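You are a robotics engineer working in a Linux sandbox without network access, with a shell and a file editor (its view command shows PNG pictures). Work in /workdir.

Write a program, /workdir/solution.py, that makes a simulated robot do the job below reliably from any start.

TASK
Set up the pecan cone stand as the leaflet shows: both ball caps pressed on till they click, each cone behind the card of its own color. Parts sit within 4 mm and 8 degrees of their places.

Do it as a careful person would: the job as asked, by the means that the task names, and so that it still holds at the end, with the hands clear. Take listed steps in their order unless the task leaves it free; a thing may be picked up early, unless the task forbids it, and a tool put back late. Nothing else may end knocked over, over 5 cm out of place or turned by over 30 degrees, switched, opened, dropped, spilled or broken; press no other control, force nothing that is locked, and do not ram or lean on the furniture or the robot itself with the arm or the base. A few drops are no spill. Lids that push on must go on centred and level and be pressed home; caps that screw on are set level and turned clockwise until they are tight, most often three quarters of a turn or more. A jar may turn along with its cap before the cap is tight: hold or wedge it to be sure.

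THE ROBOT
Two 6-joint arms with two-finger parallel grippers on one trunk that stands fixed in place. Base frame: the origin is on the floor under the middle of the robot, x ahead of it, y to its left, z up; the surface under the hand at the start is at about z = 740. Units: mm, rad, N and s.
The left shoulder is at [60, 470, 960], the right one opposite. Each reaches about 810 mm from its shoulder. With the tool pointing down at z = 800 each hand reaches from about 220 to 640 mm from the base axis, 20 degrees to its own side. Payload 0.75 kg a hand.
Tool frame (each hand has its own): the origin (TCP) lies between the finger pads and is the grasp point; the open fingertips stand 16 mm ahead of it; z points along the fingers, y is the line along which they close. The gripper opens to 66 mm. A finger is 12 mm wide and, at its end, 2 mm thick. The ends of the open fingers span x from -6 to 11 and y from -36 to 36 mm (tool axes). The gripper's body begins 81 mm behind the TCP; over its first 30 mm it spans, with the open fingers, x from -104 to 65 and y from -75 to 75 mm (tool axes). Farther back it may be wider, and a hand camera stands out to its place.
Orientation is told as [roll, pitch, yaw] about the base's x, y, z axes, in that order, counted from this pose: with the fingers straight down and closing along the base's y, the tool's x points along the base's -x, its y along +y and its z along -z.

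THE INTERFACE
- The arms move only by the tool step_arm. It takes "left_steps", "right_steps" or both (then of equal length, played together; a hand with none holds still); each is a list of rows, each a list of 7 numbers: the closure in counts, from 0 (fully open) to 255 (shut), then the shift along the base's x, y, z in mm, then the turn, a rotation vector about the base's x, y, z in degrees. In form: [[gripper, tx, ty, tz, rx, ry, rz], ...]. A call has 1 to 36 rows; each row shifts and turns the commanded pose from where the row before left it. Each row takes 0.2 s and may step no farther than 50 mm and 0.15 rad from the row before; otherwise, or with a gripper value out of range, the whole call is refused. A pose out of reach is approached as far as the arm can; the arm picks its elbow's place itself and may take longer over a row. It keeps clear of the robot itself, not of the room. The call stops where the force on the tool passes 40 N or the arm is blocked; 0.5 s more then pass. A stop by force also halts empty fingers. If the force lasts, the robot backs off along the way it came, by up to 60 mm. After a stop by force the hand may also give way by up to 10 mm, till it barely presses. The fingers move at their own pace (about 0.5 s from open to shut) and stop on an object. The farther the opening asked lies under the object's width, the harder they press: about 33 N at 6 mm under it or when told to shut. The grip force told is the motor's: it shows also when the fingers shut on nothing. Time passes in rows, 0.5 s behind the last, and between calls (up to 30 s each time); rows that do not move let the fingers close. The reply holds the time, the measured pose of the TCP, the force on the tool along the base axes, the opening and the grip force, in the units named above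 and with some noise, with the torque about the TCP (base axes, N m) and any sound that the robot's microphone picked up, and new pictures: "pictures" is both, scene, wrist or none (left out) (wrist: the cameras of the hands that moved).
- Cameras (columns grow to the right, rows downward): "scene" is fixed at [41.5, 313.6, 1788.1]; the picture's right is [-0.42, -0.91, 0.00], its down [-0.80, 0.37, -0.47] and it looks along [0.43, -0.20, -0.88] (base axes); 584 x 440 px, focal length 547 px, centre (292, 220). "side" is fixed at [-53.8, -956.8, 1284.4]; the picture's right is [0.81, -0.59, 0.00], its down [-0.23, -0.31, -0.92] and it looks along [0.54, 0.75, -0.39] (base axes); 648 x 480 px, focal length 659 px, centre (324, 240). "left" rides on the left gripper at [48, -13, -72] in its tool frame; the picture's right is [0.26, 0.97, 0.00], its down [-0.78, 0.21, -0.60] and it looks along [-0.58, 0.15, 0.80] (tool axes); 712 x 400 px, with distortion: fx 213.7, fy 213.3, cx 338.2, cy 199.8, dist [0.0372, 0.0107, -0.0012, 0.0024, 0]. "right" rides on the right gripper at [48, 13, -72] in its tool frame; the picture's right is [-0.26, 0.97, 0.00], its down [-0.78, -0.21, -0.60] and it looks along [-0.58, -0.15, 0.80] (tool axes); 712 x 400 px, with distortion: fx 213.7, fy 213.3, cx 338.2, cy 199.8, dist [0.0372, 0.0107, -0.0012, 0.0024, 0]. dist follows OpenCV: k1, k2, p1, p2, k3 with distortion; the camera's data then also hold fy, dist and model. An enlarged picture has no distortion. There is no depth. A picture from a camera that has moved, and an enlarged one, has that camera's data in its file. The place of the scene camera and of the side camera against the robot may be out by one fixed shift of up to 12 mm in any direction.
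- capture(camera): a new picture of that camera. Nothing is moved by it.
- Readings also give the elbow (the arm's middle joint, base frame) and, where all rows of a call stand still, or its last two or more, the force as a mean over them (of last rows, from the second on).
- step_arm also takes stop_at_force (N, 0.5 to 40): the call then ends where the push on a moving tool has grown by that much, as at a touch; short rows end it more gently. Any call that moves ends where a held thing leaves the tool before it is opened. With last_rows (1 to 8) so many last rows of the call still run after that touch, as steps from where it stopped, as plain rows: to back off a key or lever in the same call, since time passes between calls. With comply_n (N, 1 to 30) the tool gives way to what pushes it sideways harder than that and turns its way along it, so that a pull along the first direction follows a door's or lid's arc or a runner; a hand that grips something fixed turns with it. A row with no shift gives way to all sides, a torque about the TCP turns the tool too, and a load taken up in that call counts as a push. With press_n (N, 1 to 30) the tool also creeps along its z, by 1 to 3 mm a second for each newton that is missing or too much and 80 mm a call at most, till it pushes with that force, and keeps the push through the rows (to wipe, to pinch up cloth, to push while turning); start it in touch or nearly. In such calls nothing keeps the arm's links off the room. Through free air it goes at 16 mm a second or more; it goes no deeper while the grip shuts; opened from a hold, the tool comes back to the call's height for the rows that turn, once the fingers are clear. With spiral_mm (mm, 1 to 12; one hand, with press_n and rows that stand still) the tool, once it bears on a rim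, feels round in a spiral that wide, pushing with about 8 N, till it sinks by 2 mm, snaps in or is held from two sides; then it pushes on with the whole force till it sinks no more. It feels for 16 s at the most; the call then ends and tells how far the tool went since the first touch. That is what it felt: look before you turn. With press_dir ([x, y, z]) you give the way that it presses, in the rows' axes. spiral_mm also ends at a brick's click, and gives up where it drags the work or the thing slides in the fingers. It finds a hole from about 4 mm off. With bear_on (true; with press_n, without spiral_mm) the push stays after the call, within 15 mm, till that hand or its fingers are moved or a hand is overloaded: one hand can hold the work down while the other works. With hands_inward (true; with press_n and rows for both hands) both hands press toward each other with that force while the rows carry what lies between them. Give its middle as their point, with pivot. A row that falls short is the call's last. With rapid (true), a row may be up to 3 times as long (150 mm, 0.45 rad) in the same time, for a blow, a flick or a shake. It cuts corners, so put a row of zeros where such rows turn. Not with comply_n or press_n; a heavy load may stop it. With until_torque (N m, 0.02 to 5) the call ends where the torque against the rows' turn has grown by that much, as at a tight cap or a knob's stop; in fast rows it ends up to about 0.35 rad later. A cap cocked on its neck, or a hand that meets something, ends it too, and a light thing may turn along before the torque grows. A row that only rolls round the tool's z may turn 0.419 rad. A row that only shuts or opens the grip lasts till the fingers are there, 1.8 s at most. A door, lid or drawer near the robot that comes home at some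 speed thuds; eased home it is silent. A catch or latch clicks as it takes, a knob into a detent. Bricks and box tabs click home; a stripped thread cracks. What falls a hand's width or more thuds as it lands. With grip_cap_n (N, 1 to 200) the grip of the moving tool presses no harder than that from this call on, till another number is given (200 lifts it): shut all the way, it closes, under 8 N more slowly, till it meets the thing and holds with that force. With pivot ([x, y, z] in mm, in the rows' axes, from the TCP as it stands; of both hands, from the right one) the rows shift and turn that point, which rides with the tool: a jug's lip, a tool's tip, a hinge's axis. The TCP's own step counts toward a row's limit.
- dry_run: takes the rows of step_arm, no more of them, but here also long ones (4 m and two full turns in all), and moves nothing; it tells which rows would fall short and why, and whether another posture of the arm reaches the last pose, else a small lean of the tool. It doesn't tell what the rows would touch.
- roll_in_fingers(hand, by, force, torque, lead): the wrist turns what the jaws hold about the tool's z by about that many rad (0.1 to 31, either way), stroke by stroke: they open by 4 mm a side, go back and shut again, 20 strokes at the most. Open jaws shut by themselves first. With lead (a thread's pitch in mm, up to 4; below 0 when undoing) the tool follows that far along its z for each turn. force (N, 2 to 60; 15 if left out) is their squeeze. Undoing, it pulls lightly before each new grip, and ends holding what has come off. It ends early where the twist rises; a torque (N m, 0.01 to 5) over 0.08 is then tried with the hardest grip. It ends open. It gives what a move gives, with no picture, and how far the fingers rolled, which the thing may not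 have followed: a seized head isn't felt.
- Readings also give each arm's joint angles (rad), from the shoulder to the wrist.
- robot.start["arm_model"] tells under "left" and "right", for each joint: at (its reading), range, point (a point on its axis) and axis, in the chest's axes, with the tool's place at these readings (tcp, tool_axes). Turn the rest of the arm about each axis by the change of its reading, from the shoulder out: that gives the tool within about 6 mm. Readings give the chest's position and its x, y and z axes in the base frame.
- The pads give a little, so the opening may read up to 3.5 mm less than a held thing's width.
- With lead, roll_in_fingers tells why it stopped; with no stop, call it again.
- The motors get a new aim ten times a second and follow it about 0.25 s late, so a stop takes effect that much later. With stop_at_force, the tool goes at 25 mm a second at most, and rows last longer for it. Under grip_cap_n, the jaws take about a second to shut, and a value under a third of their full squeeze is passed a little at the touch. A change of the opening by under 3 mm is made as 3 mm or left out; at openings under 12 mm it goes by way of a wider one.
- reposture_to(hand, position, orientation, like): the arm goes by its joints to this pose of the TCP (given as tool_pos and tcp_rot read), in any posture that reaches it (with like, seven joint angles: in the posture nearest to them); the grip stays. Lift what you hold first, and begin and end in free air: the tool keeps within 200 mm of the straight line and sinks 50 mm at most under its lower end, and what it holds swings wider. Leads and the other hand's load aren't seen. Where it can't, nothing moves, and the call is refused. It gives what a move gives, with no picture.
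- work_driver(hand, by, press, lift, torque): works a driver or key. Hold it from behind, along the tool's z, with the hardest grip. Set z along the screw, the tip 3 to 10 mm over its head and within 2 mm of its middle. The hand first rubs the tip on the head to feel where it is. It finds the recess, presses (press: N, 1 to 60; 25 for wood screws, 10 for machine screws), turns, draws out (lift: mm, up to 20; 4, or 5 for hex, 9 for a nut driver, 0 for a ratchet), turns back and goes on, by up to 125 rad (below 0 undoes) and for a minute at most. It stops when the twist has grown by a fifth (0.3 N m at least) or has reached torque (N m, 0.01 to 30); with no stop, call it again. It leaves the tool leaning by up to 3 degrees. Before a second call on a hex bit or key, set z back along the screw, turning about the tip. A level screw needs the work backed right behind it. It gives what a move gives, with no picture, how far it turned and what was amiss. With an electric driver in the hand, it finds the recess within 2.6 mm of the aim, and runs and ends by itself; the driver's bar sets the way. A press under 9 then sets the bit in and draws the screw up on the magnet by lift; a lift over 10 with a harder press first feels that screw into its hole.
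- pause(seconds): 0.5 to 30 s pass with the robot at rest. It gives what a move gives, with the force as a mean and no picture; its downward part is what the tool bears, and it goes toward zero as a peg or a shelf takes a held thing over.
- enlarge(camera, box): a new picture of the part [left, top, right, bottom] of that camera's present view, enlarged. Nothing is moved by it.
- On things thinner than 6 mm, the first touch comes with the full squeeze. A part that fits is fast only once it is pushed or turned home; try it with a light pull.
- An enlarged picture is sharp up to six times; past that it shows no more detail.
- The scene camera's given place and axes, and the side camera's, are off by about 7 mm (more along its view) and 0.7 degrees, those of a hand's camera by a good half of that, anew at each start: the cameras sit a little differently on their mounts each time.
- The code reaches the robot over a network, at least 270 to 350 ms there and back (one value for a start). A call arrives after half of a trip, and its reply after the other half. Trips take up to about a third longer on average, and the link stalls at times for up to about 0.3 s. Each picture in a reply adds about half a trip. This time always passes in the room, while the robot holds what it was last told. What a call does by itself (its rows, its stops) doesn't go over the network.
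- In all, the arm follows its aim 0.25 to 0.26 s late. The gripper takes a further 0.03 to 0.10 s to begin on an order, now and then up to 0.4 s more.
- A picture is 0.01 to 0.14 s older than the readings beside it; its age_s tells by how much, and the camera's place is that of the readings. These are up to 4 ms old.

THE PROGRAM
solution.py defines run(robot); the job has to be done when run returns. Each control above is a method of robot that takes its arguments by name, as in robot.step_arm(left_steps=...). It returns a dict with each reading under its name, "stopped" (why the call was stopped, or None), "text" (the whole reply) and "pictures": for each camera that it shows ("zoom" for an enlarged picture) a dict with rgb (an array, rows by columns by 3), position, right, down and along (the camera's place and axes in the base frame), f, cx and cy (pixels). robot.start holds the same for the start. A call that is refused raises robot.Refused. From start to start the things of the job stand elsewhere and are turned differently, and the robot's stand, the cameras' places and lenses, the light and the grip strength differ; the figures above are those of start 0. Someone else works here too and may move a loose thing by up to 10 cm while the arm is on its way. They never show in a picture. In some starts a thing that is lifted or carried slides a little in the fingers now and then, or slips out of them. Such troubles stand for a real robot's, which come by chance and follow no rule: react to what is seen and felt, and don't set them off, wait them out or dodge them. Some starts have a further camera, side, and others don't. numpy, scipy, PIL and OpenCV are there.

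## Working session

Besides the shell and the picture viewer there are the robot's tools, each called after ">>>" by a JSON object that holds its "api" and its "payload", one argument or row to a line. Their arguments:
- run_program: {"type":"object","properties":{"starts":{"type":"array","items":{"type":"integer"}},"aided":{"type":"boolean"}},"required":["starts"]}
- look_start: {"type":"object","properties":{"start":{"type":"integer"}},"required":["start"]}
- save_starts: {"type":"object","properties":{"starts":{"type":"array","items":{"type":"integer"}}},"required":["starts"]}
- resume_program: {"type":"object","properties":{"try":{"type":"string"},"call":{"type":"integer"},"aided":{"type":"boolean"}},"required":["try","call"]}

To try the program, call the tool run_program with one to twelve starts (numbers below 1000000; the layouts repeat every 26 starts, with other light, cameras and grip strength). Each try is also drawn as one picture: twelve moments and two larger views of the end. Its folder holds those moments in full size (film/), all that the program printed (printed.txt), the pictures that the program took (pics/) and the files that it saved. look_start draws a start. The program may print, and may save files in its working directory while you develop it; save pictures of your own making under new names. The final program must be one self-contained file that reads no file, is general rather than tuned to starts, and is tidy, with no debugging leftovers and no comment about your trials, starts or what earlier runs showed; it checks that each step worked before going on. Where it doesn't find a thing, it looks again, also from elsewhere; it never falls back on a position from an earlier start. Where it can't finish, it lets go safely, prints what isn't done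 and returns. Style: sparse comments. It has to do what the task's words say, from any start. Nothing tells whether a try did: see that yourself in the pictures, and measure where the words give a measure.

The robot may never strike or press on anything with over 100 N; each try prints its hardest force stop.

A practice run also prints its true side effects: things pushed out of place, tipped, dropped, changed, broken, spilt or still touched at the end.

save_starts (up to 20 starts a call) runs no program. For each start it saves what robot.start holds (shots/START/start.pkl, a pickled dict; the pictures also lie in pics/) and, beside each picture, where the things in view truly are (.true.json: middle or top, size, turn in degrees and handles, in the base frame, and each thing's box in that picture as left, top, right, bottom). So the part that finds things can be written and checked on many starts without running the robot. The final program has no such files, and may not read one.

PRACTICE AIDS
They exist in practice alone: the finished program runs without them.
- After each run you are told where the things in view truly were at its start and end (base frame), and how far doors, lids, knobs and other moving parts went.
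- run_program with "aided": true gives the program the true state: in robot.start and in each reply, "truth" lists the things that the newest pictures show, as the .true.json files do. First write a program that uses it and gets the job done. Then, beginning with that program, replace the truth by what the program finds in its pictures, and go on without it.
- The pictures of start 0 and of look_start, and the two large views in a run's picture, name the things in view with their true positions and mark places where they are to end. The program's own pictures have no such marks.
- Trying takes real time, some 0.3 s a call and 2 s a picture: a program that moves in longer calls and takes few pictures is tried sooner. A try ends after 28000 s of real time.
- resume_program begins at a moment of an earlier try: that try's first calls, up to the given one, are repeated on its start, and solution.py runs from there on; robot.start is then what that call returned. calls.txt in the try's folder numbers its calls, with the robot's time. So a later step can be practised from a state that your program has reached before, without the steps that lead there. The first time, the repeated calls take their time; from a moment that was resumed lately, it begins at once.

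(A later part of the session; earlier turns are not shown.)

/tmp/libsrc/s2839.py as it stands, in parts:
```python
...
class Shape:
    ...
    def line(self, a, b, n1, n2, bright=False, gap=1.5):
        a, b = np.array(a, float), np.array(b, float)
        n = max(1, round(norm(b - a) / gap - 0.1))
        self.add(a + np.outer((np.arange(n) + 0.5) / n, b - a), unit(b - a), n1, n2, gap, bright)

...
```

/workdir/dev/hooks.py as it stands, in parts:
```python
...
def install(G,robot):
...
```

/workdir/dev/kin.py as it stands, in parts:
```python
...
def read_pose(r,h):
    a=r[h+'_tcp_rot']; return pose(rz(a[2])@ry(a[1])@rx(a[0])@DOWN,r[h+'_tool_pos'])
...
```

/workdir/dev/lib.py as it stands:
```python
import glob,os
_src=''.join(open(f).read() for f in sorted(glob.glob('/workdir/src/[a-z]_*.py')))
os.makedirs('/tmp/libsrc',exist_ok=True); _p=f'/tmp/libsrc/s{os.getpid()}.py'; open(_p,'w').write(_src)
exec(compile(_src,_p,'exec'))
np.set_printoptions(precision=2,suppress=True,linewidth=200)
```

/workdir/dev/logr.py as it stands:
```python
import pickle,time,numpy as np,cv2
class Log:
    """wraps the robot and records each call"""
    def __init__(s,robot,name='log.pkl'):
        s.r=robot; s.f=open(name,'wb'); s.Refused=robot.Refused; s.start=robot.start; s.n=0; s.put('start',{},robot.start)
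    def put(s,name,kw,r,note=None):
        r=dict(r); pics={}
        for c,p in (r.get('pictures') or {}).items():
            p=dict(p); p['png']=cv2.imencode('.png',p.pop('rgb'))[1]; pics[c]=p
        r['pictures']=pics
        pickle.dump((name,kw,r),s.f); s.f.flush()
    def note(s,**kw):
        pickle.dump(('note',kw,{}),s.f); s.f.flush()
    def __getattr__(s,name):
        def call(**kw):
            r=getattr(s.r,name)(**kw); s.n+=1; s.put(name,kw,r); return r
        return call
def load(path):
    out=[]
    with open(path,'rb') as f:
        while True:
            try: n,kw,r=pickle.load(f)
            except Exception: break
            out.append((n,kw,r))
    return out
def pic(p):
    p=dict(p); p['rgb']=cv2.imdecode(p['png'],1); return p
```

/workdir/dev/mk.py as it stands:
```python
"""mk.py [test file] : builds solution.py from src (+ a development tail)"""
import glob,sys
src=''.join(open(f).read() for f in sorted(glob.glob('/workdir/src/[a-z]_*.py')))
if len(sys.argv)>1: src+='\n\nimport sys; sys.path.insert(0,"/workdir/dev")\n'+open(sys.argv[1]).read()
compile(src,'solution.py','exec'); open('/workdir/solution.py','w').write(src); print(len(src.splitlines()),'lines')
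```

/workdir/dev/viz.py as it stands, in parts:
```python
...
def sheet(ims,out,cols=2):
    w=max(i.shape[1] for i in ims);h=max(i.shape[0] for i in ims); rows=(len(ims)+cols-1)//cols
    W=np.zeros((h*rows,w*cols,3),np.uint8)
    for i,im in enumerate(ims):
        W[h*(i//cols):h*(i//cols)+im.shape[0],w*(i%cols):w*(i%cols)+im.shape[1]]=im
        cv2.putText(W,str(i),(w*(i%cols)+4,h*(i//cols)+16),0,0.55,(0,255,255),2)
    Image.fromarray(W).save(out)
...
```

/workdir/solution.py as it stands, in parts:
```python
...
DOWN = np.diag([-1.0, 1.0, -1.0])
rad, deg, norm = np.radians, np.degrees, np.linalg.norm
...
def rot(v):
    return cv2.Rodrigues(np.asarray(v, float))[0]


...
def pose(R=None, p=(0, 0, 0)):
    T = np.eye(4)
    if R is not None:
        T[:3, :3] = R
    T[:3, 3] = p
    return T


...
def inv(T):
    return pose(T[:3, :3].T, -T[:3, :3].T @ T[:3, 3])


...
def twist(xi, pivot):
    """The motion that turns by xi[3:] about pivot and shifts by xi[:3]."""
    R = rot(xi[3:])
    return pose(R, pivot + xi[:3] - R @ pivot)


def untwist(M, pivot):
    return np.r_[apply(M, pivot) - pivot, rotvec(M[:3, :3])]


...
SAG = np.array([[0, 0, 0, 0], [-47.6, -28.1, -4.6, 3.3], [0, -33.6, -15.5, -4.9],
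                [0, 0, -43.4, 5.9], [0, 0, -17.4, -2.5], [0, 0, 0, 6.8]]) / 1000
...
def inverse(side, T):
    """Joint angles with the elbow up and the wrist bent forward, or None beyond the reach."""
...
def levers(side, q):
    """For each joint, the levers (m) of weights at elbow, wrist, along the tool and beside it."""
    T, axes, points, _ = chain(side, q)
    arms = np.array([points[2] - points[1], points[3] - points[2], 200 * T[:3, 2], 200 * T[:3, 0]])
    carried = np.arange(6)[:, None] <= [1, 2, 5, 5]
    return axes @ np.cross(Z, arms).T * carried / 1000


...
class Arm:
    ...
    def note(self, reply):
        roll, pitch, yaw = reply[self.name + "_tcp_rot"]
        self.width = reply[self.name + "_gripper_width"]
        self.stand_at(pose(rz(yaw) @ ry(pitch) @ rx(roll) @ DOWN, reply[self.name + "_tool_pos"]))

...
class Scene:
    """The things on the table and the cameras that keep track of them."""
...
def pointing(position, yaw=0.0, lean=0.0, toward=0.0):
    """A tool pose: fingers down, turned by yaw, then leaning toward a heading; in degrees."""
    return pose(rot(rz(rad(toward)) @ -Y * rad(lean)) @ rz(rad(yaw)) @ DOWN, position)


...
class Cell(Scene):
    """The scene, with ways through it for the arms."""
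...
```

View /tmp/a.png

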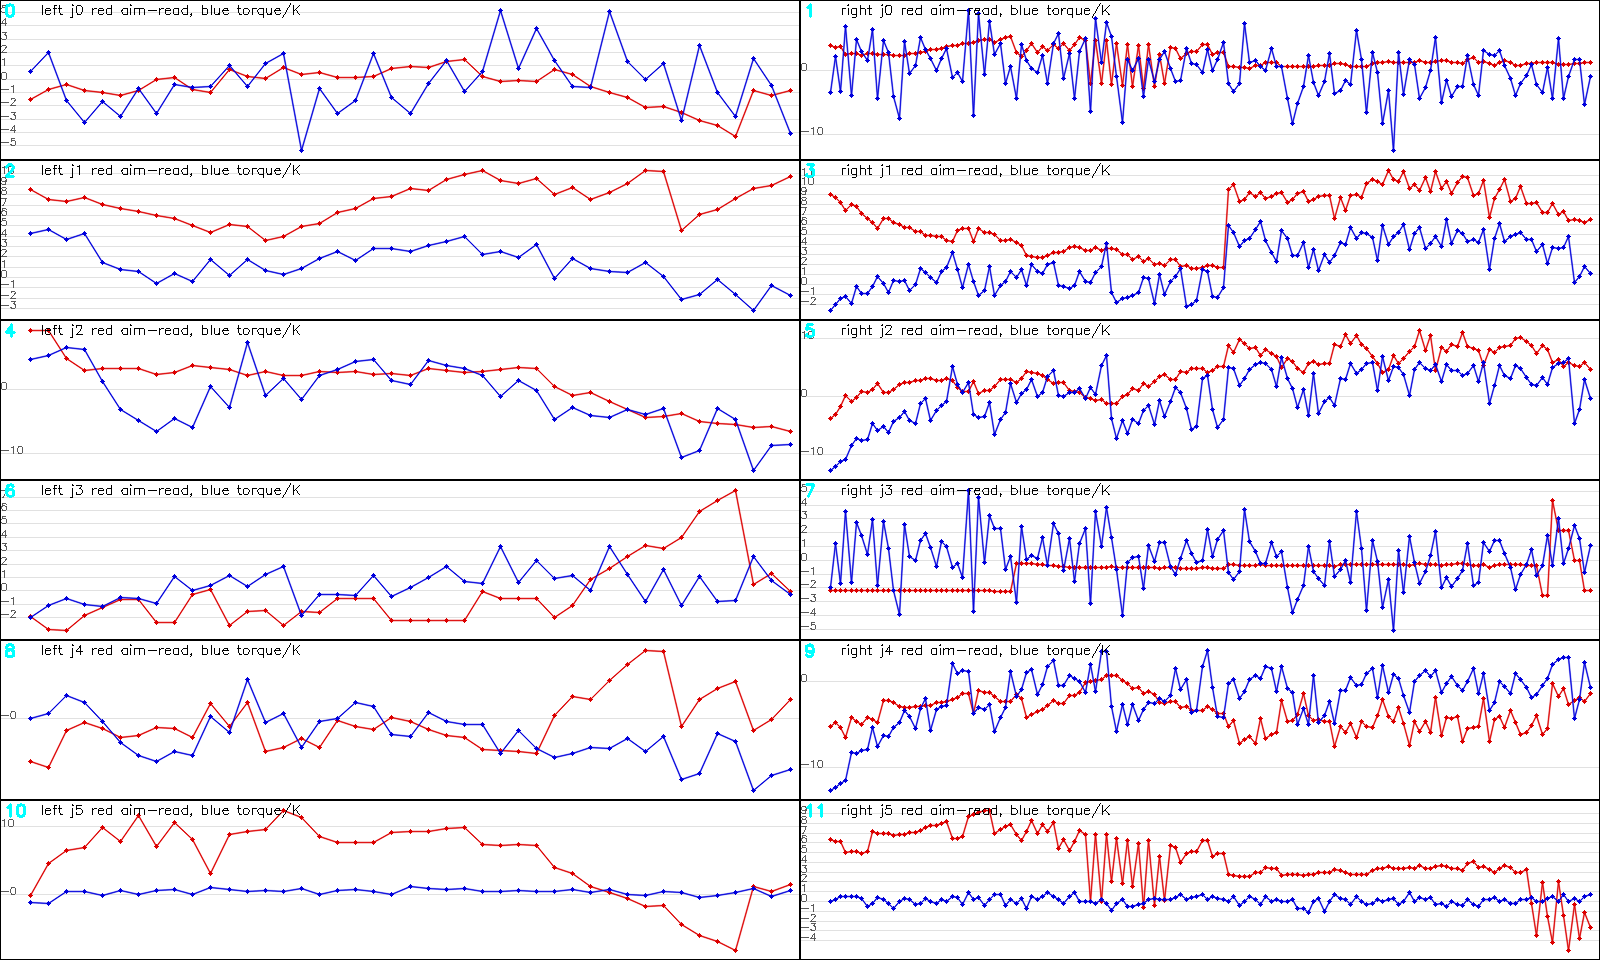

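```bash
cd /workdir
cat > dev/t2.py <<'E'
import hooks,time
from hooks import say
def run(robot):
    robot=hooks.install(globals(),robot); rng=np.random.default_rng(0)
    T0=pointing((480,-380,940),30,20,15); T=T0.copy()
    def rep(tag,T):
        r=robot.reposture_to(hand='right',position=T[:3,3].tolist(),orientation=Rotation.from_matrix(T[:3,:3]@DOWN).as_euler('xyz').tolist()); robot.note(tag=tag,aim=T); return r
    def go(tag,rows,**kw):
        nonlocal T
        robot.step_arm(right_steps=[[0,*map(float,x)] for x in rows],**kw)
        for x in rows: T=pose(rot(rad(x[3:]))@T[:3,:3],T[:3,3]+x[:3])
        robot.note(tag=tag,aim=T)
    O=np.zeros(6)
    def draw(p,a):
        G=twist(np.r_[rng.normal(size=3)*p,rng.normal(size=3)*a],T0[:3,3])@T0; xi=untwist(G@inv(T),T[:3,3]); return G,np.r_[xi[:3],deg(xi[3:])]
    print(rep('pre',T)['text'][-400:])
    for i in range(16): T=draw(1,.004)[0]; r=rep('rep small',T)
    print(r['text'][-300:])
    for i in range(10): T=draw(5,.02)[0]; rep('rep mid',T)
    for i in range(20): go('small',[draw(1,.004)[1],O,O])
    for i in range(20): go('mid',[draw(5,.02)[1],O,O])
    for i in range(16): go('still8',[draw(2,.008)[1]]+[O]*8)
    for i in range(16): go('rapid',[draw(2,.008)[1],O,O],rapid=True)
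    for i in range(16): go('stop',[draw(2,.008)[1],O,O],stop_at_force=35)
    for i in range(16):
        z=np.r_[0,0,0,T0[:3,2]*2]; go('jiggle',[draw(2,.008)[1],z,-2*z,2*z,-z,O,O])
E
python3 dev/mk.py dev/t2.py
cat > /tmp/j5.py <<'E'
import sys,pickle,glob; sys.path.insert(0,'dev')
from lib import *; from logr import load,pic; import kin; from viz import *
np.set_printoptions(precision=1)
L=load(sorted(glob.glob('runs/*_start0'))[-1]+'/log.pkl'); D={}; t0=0
for n,kw,r in L:
    if n=='note':
        q=inverse(1,kin.read_pose(last,'right')); D.setdefault(kw['tag'],[]).append(np.r_[(inverse(1,kw['aim'])-q-(levers(1,q)*SAG).sum(1))*1e3,last['time_s']-t0]); t0=last['time_s']
    else: last=r
for k,v in D.items(): v=np.array(v); print(k,'mean',v.mean(0),'sd',v.std(0))
E
```

```text
1410 lines
```

>>> {"api": "run_program", "payload": {
  "starts": [0]
}}

```text
start 0: the program ran to its end; ended at 212 s after 131 calls; force stops 0; side effects: none; picture: runs/013_start0/film.png
truly, at the start (base frame, mm): stand base middle [592.0, 70.0, 748.0], turned -85.0 degrees; end board middle [510.0, -123.0, 812.0], turned -86.0 degrees; cone shelf middle [355.0, 70.0, 745.0], turned -90.0 degrees; sign post middle [558.0, -220.0, 788.0], turned -86.0 degrees; end board middle [513.0, -173.0, 812.0], turned -86.0 degrees; cone shelf middle [441.0, 55.0, 745.0], turned -92.0 degrees; sign post middle [474.0, -225.0, 788.0], turned -86.0 degrees; sign board middle [516.0, -409.0, 762.0], turned -164.0 degrees; red pecan cone middle [455.0, 255.0, 753.0], turned -90.0 degrees; red pecan cone middle [615.0, 331.0, 753.0], turned -90.0 degrees; red flavor card middle [524.0, -286.0, 766.0], turned -86.0 degrees; green pecan cone middle [455.0, 331.0, 753.0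], turned -90.0 degrees; green pecan cone middle [615.0, 407.0, 753.0], turned -90.0 degrees; green flavor card middle [572.0, -283.0, 766.0], turned -86.0 degrees; blue pecan cone middle [455.0, 407.0, 753.0], turned -90.0 degrees; blue pecan cone middle [615.0, 255.0, 753.0], turned -90.0 degrees
truly, at the end (base frame, mm): stand base middle [592.0, 70.0, 748.0], turned -85.0 degrees; end board middle [510.0, -123.0, 812.0], turned -86.0 degrees; cone shelf middle [355.0, 70.0, 745.0], turned -90.0 degrees; sign post middle [558.0, -220.0, 788.0], turned -86.0 degrees; end board middle [513.0, -173.0, 812.0], turned -86.0 degrees; cone shelf middle [441.0, 55.0, 745.0], turned -92.0 degrees; sign post middle [474.0, -225.0, 788.0], turned -86.0 degrees; sign board middle [516.0, -409.0, 762.0], turned -164.0 degrees; red pecan cone middle [455.0, 255.0, 753.0], turned -90.0 degrees; red pecan cone middle [615.0, 331.0, 753.0], turned -90.0 degrees; red flavor card middle [524.0, -286.0, 766.0], turned -86.0 degrees; green pecan cone middle [455.0, 331.0, 753.0], turned -90.0 degrees; green pecan cone middle [615.0, 407.0, 753.0], turned -90.0 degrees; green flavor card middle [572.0, -283.0, 766.0], turned -86.0 degrees; blue pecan cone middle [455.0, 407.0, 753.0], turned -90.0 degrees; blue pecan cone middle [615.0, 255.0, 753.0], turned -90.0 degrees

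right_tool_pos: [479.0, -380.8, 937.2]
right_tcp_rot: [-0.092, -0.323, 0.538]
right_contact_force: [0.6, -0.6, 2.7]
right_moment: [0.05, 0.22, 0.0]
right_gripper_width: 65.9
right_grip_force: 0.0
right_joint angles: [0.202, 0.105, 0.0, 1.901, 0.023, 0.801, -0.333]
right_elbow: [149.1, -452.0, 1252.1]
chest position: [0.1, 0.2, 959.9]
chest axes: [[1.0, 0.0, 0.0], [0.0, 1.0, 0.0], [0.0, 0.0, 1.0]]
0.7, 0.1, 0.1]
right_moment: [0.07, -0.01, -0.05]
right_gripper_width: 65.9
right_grip_force: 0.1
right_joint angles: [0.202, 0.11, 0.0, 1.911, 0.035, 0.794, -0.347]
right_elbow: [150.1, -452.1, 1252.2]
chest position: [0.1, 0.2, 959.9]
chest axes: [[1.0, 0.0, 0.0], [0.0, 1.0, 0.0], [0.0, 0.0, 1.0]]
```

```bash
cd /workdir; python3 /tmp/j5.py
```

```text
pre mean [-0.   6.1 11.4  3.9 -8.1 -3.3  1.9] sd [0. 0. 0. 0. 0. 0. 0.]
rep small mean [ 0.5  3.3  2.2 -0.1 -2.1 -0.9  1.1] sd [2.9 4.6 5.2 5.  3.8 5.5 0. ]
rep mid mean [-0.3 -0.8  2.7 -0.8 -1.1  0.6  1.1] sd [ 2.3 11.3  8.1  4.5  5.2  4.7  0. ]
small mean [ 0.1  0.4  1.3 -1.7 -1.3  1.4  1.4] sd [2.5 3.8 5.5 2.5 4.2 4.1 0. ]
mid mean [ 0.2  1.1  0.8 -0.4 -0.3  0.8  1.4] sd [3.1 9.9 7.5 5.6 4.4 7.  0.1]
still8 mean [-0.2 -2.4 -0.9 -1.9  0.8  2.3  2.6] sd [2.5 5.9 5.9 2.5 4.3 3.9 0. ]
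rapid mean [ 0.5 -5.7  0.7 -1.3 -0.9  0.7  1.4] sd [2.6 7.1 6.9 3.  5.8 4.3 0. ]
stop mean [-1.6 -3.5  3.1 -0.7 -2.1 -1.7  1.5] sd [2.2 6.9 6.3 3.  4.4 3.4 0.1]
jiggle mean [ 0.1 -1.8  2.7 -0.8 -0.6 -3.5  2.2] sd [1.6 6.1 4.4 2.1 2.3 4.2 0. ]
```

```bash
cd /workdir; cat > /tmp/j6.py <<'E'
import sys,pickle,glob; sys.path.insert(0,'dev')
from lib import *; from logr import load,pic; import kin; from viz import *
np.set_printoptions(precision=1)
L=load('runs/013_start0/log.pkl'); D=[]
for n,kw,r in L:
    if n=='note':
        q=inverse(1,kin.read_pose(last,'right')); a=inverse(1,kw['aim']); D.append((kw['tag'],a,q+(levers(1,q)*SAG).sum(1)))
    else: last=r
A=np.array([d[1] for d in D])*1e3; Q=np.array([d[2] for d in D])*1e3; ims=[]
for j in range(6):
    im=np.full((360,520,3),255,np.uint8); P=lambda x,y:(int(260+x*6),int(180-y*10))
    for g in range(-40,41,10): cv2.line(im,P(g,-20),P(g,20),(220,220,220) if g else (0,0,0)); cv2.line(im,P(-45,g/2),P(45,g/2),(220,220,220) if g else (0,0,0))
    for k in range(1,len(D)):
        cv2.circle(im,P(np.clip(A[k,j]-Q[k-1,j],-42,42),A[k,j]-Q[k,j]),3,(0,160,0) if D[k][0]=='jiggle' else (200,0,0) if 'rep' in D[k][0] else (0,0,200),-1)
    ims.append(im)
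sheet(ims,'/tmp/a.png',3)
E
python3 /tmp/j6.py
```

```text
(no output)
```

View /tmp/a.png

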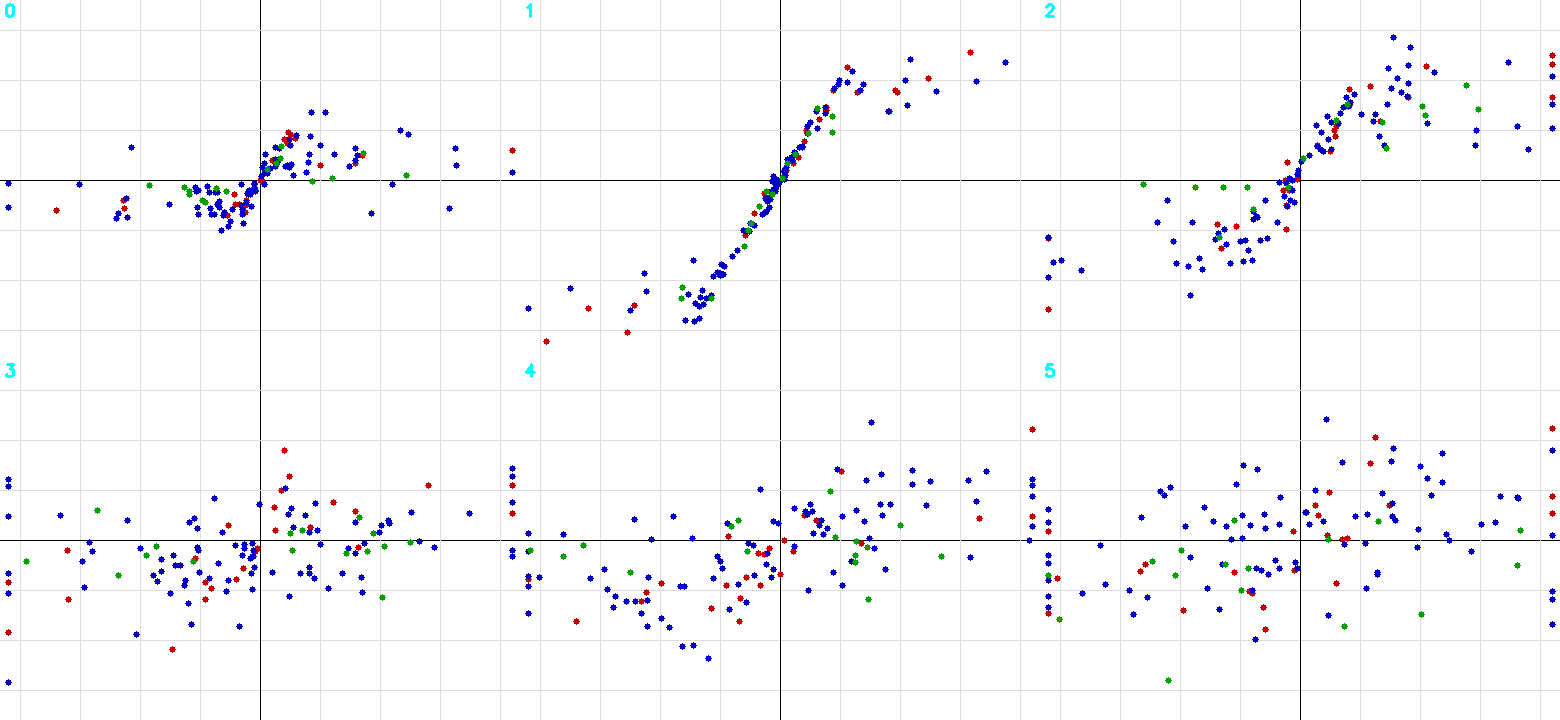

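```bash
cd /workdir; ls; ls src dev; wc -l src/* dev/*.py
```

```text
dev
lay.py
mont.py
pics
runs
shots
solution.py
src
start0
dev:
__pycache__
basic.py
cal.pkl
cal.py
det.py
dimfit.py
fing.py
hooks.py
j.py
kin.py
lib.py
logr.py
mk.py
models0.py
t1.py
t2.py
viz.py

src:
a_geom.py
b_shape.py
c_parts.py
d_vision.py
e_arm.py
f_sight.py
g_motion.py
   98 src/a_geom.py
  155 src/b_shape.py
  127 src/c_parts.py
  386 src/d_vision.py
  246 src/e_arm.py
  161 src/f_sight.py
  208 src/g_motion.py
   38 dev/basic.py
   72 dev/cal.py
   20 dev/det.py
   36 dev/dimfit.py
   56 dev/fing.py
   29 dev/hooks.py
   17 dev/j.py
   45 dev/kin.py
    5 dev/lib.py
   27 dev/logr.py
    5 dev/mk.py
   23 dev/models0.py
   34 dev/t1.py
   26 dev/t2.py
   27 dev/viz.py
 1841 total
```

```bash
cd /workdir; cat src/a_geom.py src/b_shape.py src/c_parts.py
```

```text
import math
from copy import copy
from functools import cached_property

import cv2
import numpy as np
from scipy.spatial import ConvexHull
from scipy.spatial.transform import Rotation

# ---------------------------------------------------------------- geometry

X, Y, Z = np.eye(3)
DOWN = np.diag([-1.0, 1.0, -1.0])
rad, deg, norm = np.radians, np.degrees, np.linalg.norm


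def rx(a):
    c, s = np.cos(a), np.sin(a)
    return np.array([[1, 0, 0], [0, c, -s], [0, s, c]])


def ry(a):
    c, s = np.cos(a), np.sin(a)
    return np.array([[c, 0, s], [0, 1, 0], [-s, 0, c]])


def rz(a):
    c, s = np.cos(a), np.sin(a)
    return np.array([[c, -s, 0], [s, c, 0], [0, 0, 1]])


def rot(v):
    return cv2.Rodrigues(np.asarray(v, float))[0]


def rotvec(R):
    return Rotation.from_matrix(R).as_rotvec()


def pose(R=None, p=(0, 0, 0)):
    T = np.eye(4)
    if R is not None:
        T[:3, :3] = R
    T[:3, 3] = p
    return T


def at(x=0.0, y=0.0, z=0.0, yaw=0.0):
    return pose(rz(yaw), (x, y, z))


def inv(T):
    return pose(T[:3, :3].T, -T[:3, :3].T @ T[:3, 3])


def squared_up(T):
    U, _, V = np.linalg.svd(T[:3, :3])
    return pose(U @ V, T[:3, 3])


def apply(T, P):
    return np.asarray(P) @ T[:3, :3].T + T[:3, 3]


def unit(v):
    return v / np.maximum(norm(v, axis=-1, keepdims=True), 1e-12)


def wrap(a):
    return (a + np.pi) % (2 * np.pi) - np.pi


def yaw_of(T):
    return np.arctan2(T[1, 0] - T[0, 1], T[0, 0] + T[1, 1])


def tilt_of(T):
    return np.arccos(np.clip(T[2, 2], -1, 1))


def twist(xi, pivot):
    """The motion that turns by xi[3:] about pivot and shifts by xi[:3]."""
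    R = rot(xi[3:])
    return pose(R, pivot + xi[:3] - R @ pivot)


def untwist(M, pivot):
    return np.r_[apply(M, pivot) - pivot, rotvec(M[:3, :3])]


def between(A, B, t):
    R = rot(t * rotvec(B[:3, :3] @ A[:3, :3].T)) @ A[:3, :3]
    return pose(R, A[:3, 3] + t * (B[:3, 3] - A[:3, 3]))


def turn_onto(a, b):
    axis = np.cross(a, b)
    return rot(unit(axis) * np.arctan2(norm(axis), a @ b))


# ---------------------------------------------------------------- shapes

class Shape:
    """A rigid thing: sampled edges for the cameras, convex solids for hiding and collisions."""

    def __init__(self):
        # edge columns: point, tangent, normal of face one and of face two, spacing, face one is brighter
        self.edges = np.zeros((0, 14))
        # outline columns: point on the axis, radius, slope, spacing
        self.outlines = np.zeros((0, 6))
        self.balls, self.solids, self.corners = [], [], []

    def add(self, P, t, n1, n2, gap, bright):
        rows = np.zeros((len(P), 14))
        rows[:, 0:3], rows[:, 3:6], rows[:, 6:9], rows[:, 9:12] = P, t, n1, n2
        rows[:, 12], rows[:, 13] = gap, bright
        self.edges = np.vstack([self.edges, rows])

    def line(self, a, b, n1, n2, bright=False, gap=1.5):
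        a, b = np.array(a, float), np.array(b, float)
        n = max(1, round(norm(b - a) / gap - 0.1))
        self.add(a + np.outer((np.arange(n) + 0.5) / n, b - a), unit(b - a), n1, n2, gap, bright)

    def ring(self, centre, r, wall, face=Z, bright=False):
        n = max(16, round(r * 4 / 8) * 8)
        a = (np.arange(n) + 0.5) * 2 * np.pi / n
        out = np.c_[np.cos(a), np.sin(a), 0 * a]
        self.add(centre + r * out, np.cross(Z, out), face, wall * out, 2 * np.pi * r / n, bright)

    def rim(self, x, y, z, dx, dy, wall, corner=0.0):
        """The edges of a level rectangle; its walls face out (1) or in (-1)."""
        for n, t, half, length in ((X, Y, dx, dy), (-X, Y, dx, dy), (Y, X, dy, dx), (-Y, X, dy, dx)):
            mid = np.array([x, y, z]) + n * half / 2
            if length > 5:
                reach = t * (length / 2 - corner)
                self.line(mid - reach, mid + reach, Z, wall * n, True)

    def prism(self, outline, thick, frame):
        """The edges of a counter-clockwise outline drawn out along the z of frame."""
        P = np.c_[outline, np.zeros(len(outline))] @ frame.T
        ez = frame[:, 2]
        sides = np.cross(unit(np.roll(P, -1, 0) - P), ez)
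        for i, (a, b) in enumerate(zip(P, np.roll(P, -1, 0))):
            for s in (1, -1):
                self.line(a + s * ez * thick / 2, b + s * ez * thick / 2, sides[i], s * ez)
            if thick > 5:
                self.line(a - ez * thick / 2, a + ez * thick / 2, sides[i], sides[i - 1])

    def solid(self, points):
        points = np.array(points, float)
        self.solids.append(np.unique(ConvexHull(points).equations.round(5), axis=0))
        self.corners.append(points)

    def box(self, xs, ys, zs):
        self.solid([(x, y, z) for x in xs for y in ys for z in zs])

    def turned(self, x, y, z0, r0, z1, r1, drawn=True):
        """An upright cylinder or cone."""
        n = round((z1 - z0) / 1.5 - 0.1)
        t = (np.arange(n) + 0.5) / n
        one = np.ones(n)
        rows = np.c_[x * one, y * one, z0 + t * (z1 - z0), r0 + t * (r1 - r0), one * (r1 - r0) / (z1 - z0), 1.5 * one]
        if drawn:
            self.outlines = np.vstack([self.outlines, rows])
        a = np.arange(10) * np.pi / 5
        self.solid([(x + r * np.cos(b), y + r * np.sin(b), z) for z, r in ((z0, r0), (z1, r1)) for b in a])

    def peg(self, x, y, z0, z1):
        self.turned(x, y, z0, 4.0, z1 - 2, 4.0)
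        self.ring(np.array([x, y, z1]), 2.4, 1)

    def seen_from(self, eye):
        """Edge points facing eye: points, tangents, directions into face one, spacings, polarities."""
        E = self.edges
        ray = unit(eye - E[:, :3])
        one, two = (ray * E[:, 6:9]).sum(1), (ray * E[:, 9:12]).sum(1)
        into = np.cross(E[:, 3:6], E[:, 6:9])
        into *= -np.sign((into * E[:, 9:12]).sum(1))[:, None]
        keep = (np.maximum(one, two) > 0.05) & (np.minimum(abs(one), abs(two) + E[:, 13]) > 0.04)
        parts = [np.c_[E[:, :6], into, E[:, 12], E[:, 13] * (one > 0.1)][keep]]
        O = self.outlines
        if len(O):
            d = eye - O[:, :3]
            cos = (O[:, 3] + O[:, 4] * d[:, 2]) / np.maximum(np.hypot(d[:, 0], d[:, 1]), 1e-6)
            for s in (1, -1):
                a = np.arctan2(d[:, 1], d[:, 0]) + s * np.arccos(np.clip(cos, -1, 1))
                out = np.c_[np.cos(a), np.sin(a), 0 * a]
                rows = np.c_[O[:, :3] + out * O[:, 3:4], unit(Z + out * O[:, 4:5]), -out, O[:, 5], 0 * a]
                parts.append(rows[abs(cos) < 0.9])
        for centre, r in self.balls:
            d = norm(eye - centre)
            w = (eye - centre) / d
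            u = unit(np.cross(w, X + 0.31 * Y))
            a = np.arange(48)[:, None] * np.pi / 24
            out = np.cos(a) * u + np.sin(a) * np.cross(w, u)
            P = centre + w * r * r / d + out * r * np.sqrt(max(1 - (r / d) ** 2, 0))
            parts.append(np.c_[P, np.cross(w, out), -out, np.full(48, r * np.pi / 24), np.zeros(48)])
        return np.vstack(parts)

    def bound(self, pitch=5.0):
        P = np.vstack(self.corners)
        self.middle = (P.min(0) + P.max(0)) / 2
        self.radius = norm(P - self.middle, axis=1).max()
        self.box_half = np.ptp(P, axis=0) / 2
        self.wires = np.unique(np.vstack([hull_wires(c, pitch) for c in self.corners]).round(2), axis=0)
        return self


def hull_wires(corners, pitch):
    """Points along the edges of a convex solid."""
    hull = ConvexHull(corners)
    points = [corners]
    for face, plane, neighbours in zip(hull.simplices, hull.equations, hull.neighbors):
        for k, other in enumerate(neighbours):
            a, b = corners[np.sort(np.delete(face, k))]
            if plane[:3] @ hull.equations[other, :3] < 0.999:
                points.append(np.linspace(a, b, int(norm(b - a) / pitch) + 2))
    return np.vstack(points)


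def depth_in(shape, P):
    """How far the points lie inside the shape; below zero outside."""
    return np.max([-(P @ S[:, :3].T + S[:, 3]).max(1) for S in shape.solids], axis=0)


def hides(shape, eye, P, grow):
    """Which points the shape hides from eye, all in its own frame."""
    d = P - eye
    along = np.clip(d @ (shape.middle - eye) / (d * d).sum(1), 0, 1)
    near = np.flatnonzero(norm(eye + d * along[:, None] - shape.middle, axis=1) < shape.radius + max(grow, 0))
    hidden = np.zeros(len(P), bool)
    if len(near):
        d = d[near]
        end = 1 - 1.0 / norm(d, axis=1)
        for S in shape.solids:
            rate = d @ S[:, :3].T + 1e-9
            t = (grow - S[:, :3] @ eye - S[:, 3]) / rate
            enter = np.where(rate < 0, t, 0).max(1)
            leave = np.where(rate > 0, t, 1).min(1)
            hidden[near] |= (enter < np.minimum(leave, end)) & (enter > 0)
    return hidden


def gap(a, b, limit):
    """About the least distance between two things, up to limit; below zero where they overlap."""
    if norm(a.middle - b.middle) > a.shape.radius + b.shape.radius + limit:
        return limit
    for one, other in ((a, b), (b, a)):
        P = apply(inv(other.T) @ one.T, one.shape.wires)
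        P = P[(abs(P - other.shape.middle) < other.shape.box_half + max(limit, 0)).all(1)]
        if len(P):
            limit = min(limit, -depth_in(other.shape, P).max())
    return limit


# ---------------------------------------------------------------- the kit

TABLE = 740.0
COLOURS = {"red": -68.0, "green": 0.0, "blue": 68.0}
END, FRONT, BACK = 112.0, -22.0, 50.0
CONE_SLOPE = np.arctan2(24.0 - 1.3, 112.8)


def base_shape():
    s = Shape()
    s.rim(0, 0, 16, 256, 172, 1, 7)
    s.box((-128, 128), (-86, 86), (0, 16))
    for u in (-END, END):
        s.rim(u, 14, 16, 11.2, 129.4, -1)
    for u in COLOURS.values():
        s.rim(u, -72, 16, 57.2, 3, -1)
    return s


def shelf_shape():
    s = Shape()
    s.rim(0, 0, 10, 250, 54, 1, 6)
    s.box((-125, 125), (-27, 27), (0, 10))
    for u, r in ((-END, 4.6), (-68, 16), (0, 16), (68, 16), (END, 4.6)):
        s.ring(np.array([u, 0, 10]), r, -1, Z, True)
    return s


def board_shape():
    s = Shape()
    s.prism([(-64, 0), (64, 0), (64, 110), (6, 110), (6, 82), (-64, 82)], 10, np.array([Y, Z, X]).T)
    s.box((-5, 5), (-64, 64), (0, 82))
    s.box((-5, 5), (6, 64), (0, 110))
    s.peg(0, -36, 82, 104)
    s.peg(0, 36, 110, 132)
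    return s


def post_shape():
    s = Shape()
    s.turned(0, 0, 0, 9, 70, 9)
    s.ring(np.array([0, 0, 70.7]), 8.7, 1)
    s.ring(np.array([0, 0, 0.3]), 8.7, 1, -Z)
    s.peg(0, 0, 71, 85)
    return s


def plate_shape(length, thick, height):
    s = Shape()
    x = length / 2
    s.prism([(-x, 0), (x, 0), (x, height), (-x, height)], thick, np.array([X, Z, -Y]).T)
    s.box((-x, x), (-thick / 2, thick / 2), (0, height))
    return s


def cone_shape():
    s = Shape()
    s.turned(0, 0, 0, 1.3, 112.8, 24.0)
    s.ring(np.array([0, 0, 112.8]), 24.0, 1)
    s.turned(0, 0, 112.8, 22, 122, 9, drawn=False)
    return s


def cap_shape():
    s = Shape()
    s.balls.append((np.array([0, 0, 10.9]), 11.8))
    s.solid(np.array([0, 0, 10.9]) + 11.8 * unit(np.delete(np.mgrid[-1:2, -1:2, -1:2].reshape(3, -1).T, 13, 0)))
    return s


def rack_shape():
    s = Shape()
    s.rim(0, 0, 16, 230, 156, 1, 7)
    s.box((-115, 115), (-78, 78), (0, 16))
    return s


def leaflet_shape():
    s = Shape()
    up, out = rx(rad(-32)) @ Z, rx(rad(-32)) @ -Y
    corners = [np.array([x, 0, 8]) + h * up for x, h in ((-210, 0), (210, 0), (210, 297), (-210, 297))]
    for a, b in zip(corners, np.roll(corners, -1, 0)):
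        s.line(a, b, out, unit(np.cross(b - a, out)))
    s.solid(corners + [(x, 160, 0) for x in (-210, 210)])
    return s


SHAPES = {kind: shape.bound() for kind, shape in {
    "base": base_shape(), "shelf": shelf_shape(), "board": board_shape(), "post": post_shape(),
    "sign": plate_shape(250, 16, 44), "card": plate_shape(56, 2, 40), "cone": cone_shape(), "cap": cap_shape(),
    "rack": rack_shape(), "leaflet": leaflet_shape()}.items()}

# how each kind lies on the table
RESTS = {"cone": pose(ry(np.pi / 2 - CONE_SLOPE), (-60, 0, 1.3))}


class Thing:
    def __init__(self, kind, paint=None, T=None, shape=None):
        self.kind, self.paint, self.T = kind, paint, T
        self.shape = shape or SHAPES[kind]
        self.rest = RESTS.get(kind, np.eye(4))
        self.period = {"cap": 1, "post": 1, "shelf": 180, "sign": 180}.get(kind, 360)
        # what it sits on or in, its place there, and the spread of its pose about that place and a pivot
        self.on, self.seat, self.play, self.pivot = None, None, None, self.shape.middle
        self.blur, self.margin = 0.2, 0.0

    def __str__(self):
        return f"{self.paint} {self.kind}" if self.kind in ("cone", "card") else self.kind

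    def sit(self, on, seat, play, pivot=(0, 0, 0)):
        self.on, self.seat, self.play, self.pivot = on, seat, play, np.array(pivot, float)

    @property
    def middle(self):
        return apply(self.T, self.shape.middle)


def stocked_rack():
    rack = Thing("rack", T=np.eye(4))
    parts = [Thing("board", "white", at(x, 0, 6)) for x in (-92, -42)]
    parts += [Thing("post", "white", at(8, y, 6)) for y in (-42, 42)]
    parts += [Thing("card", paint, at(72, y, 6)) for paint, y in (("blue", -44), ("red", 4), ("green", 52))]
    for part in parts:
        part.sit(rack, part.T, sliding(0.5, 0.4))
    return [rack] + parts
```

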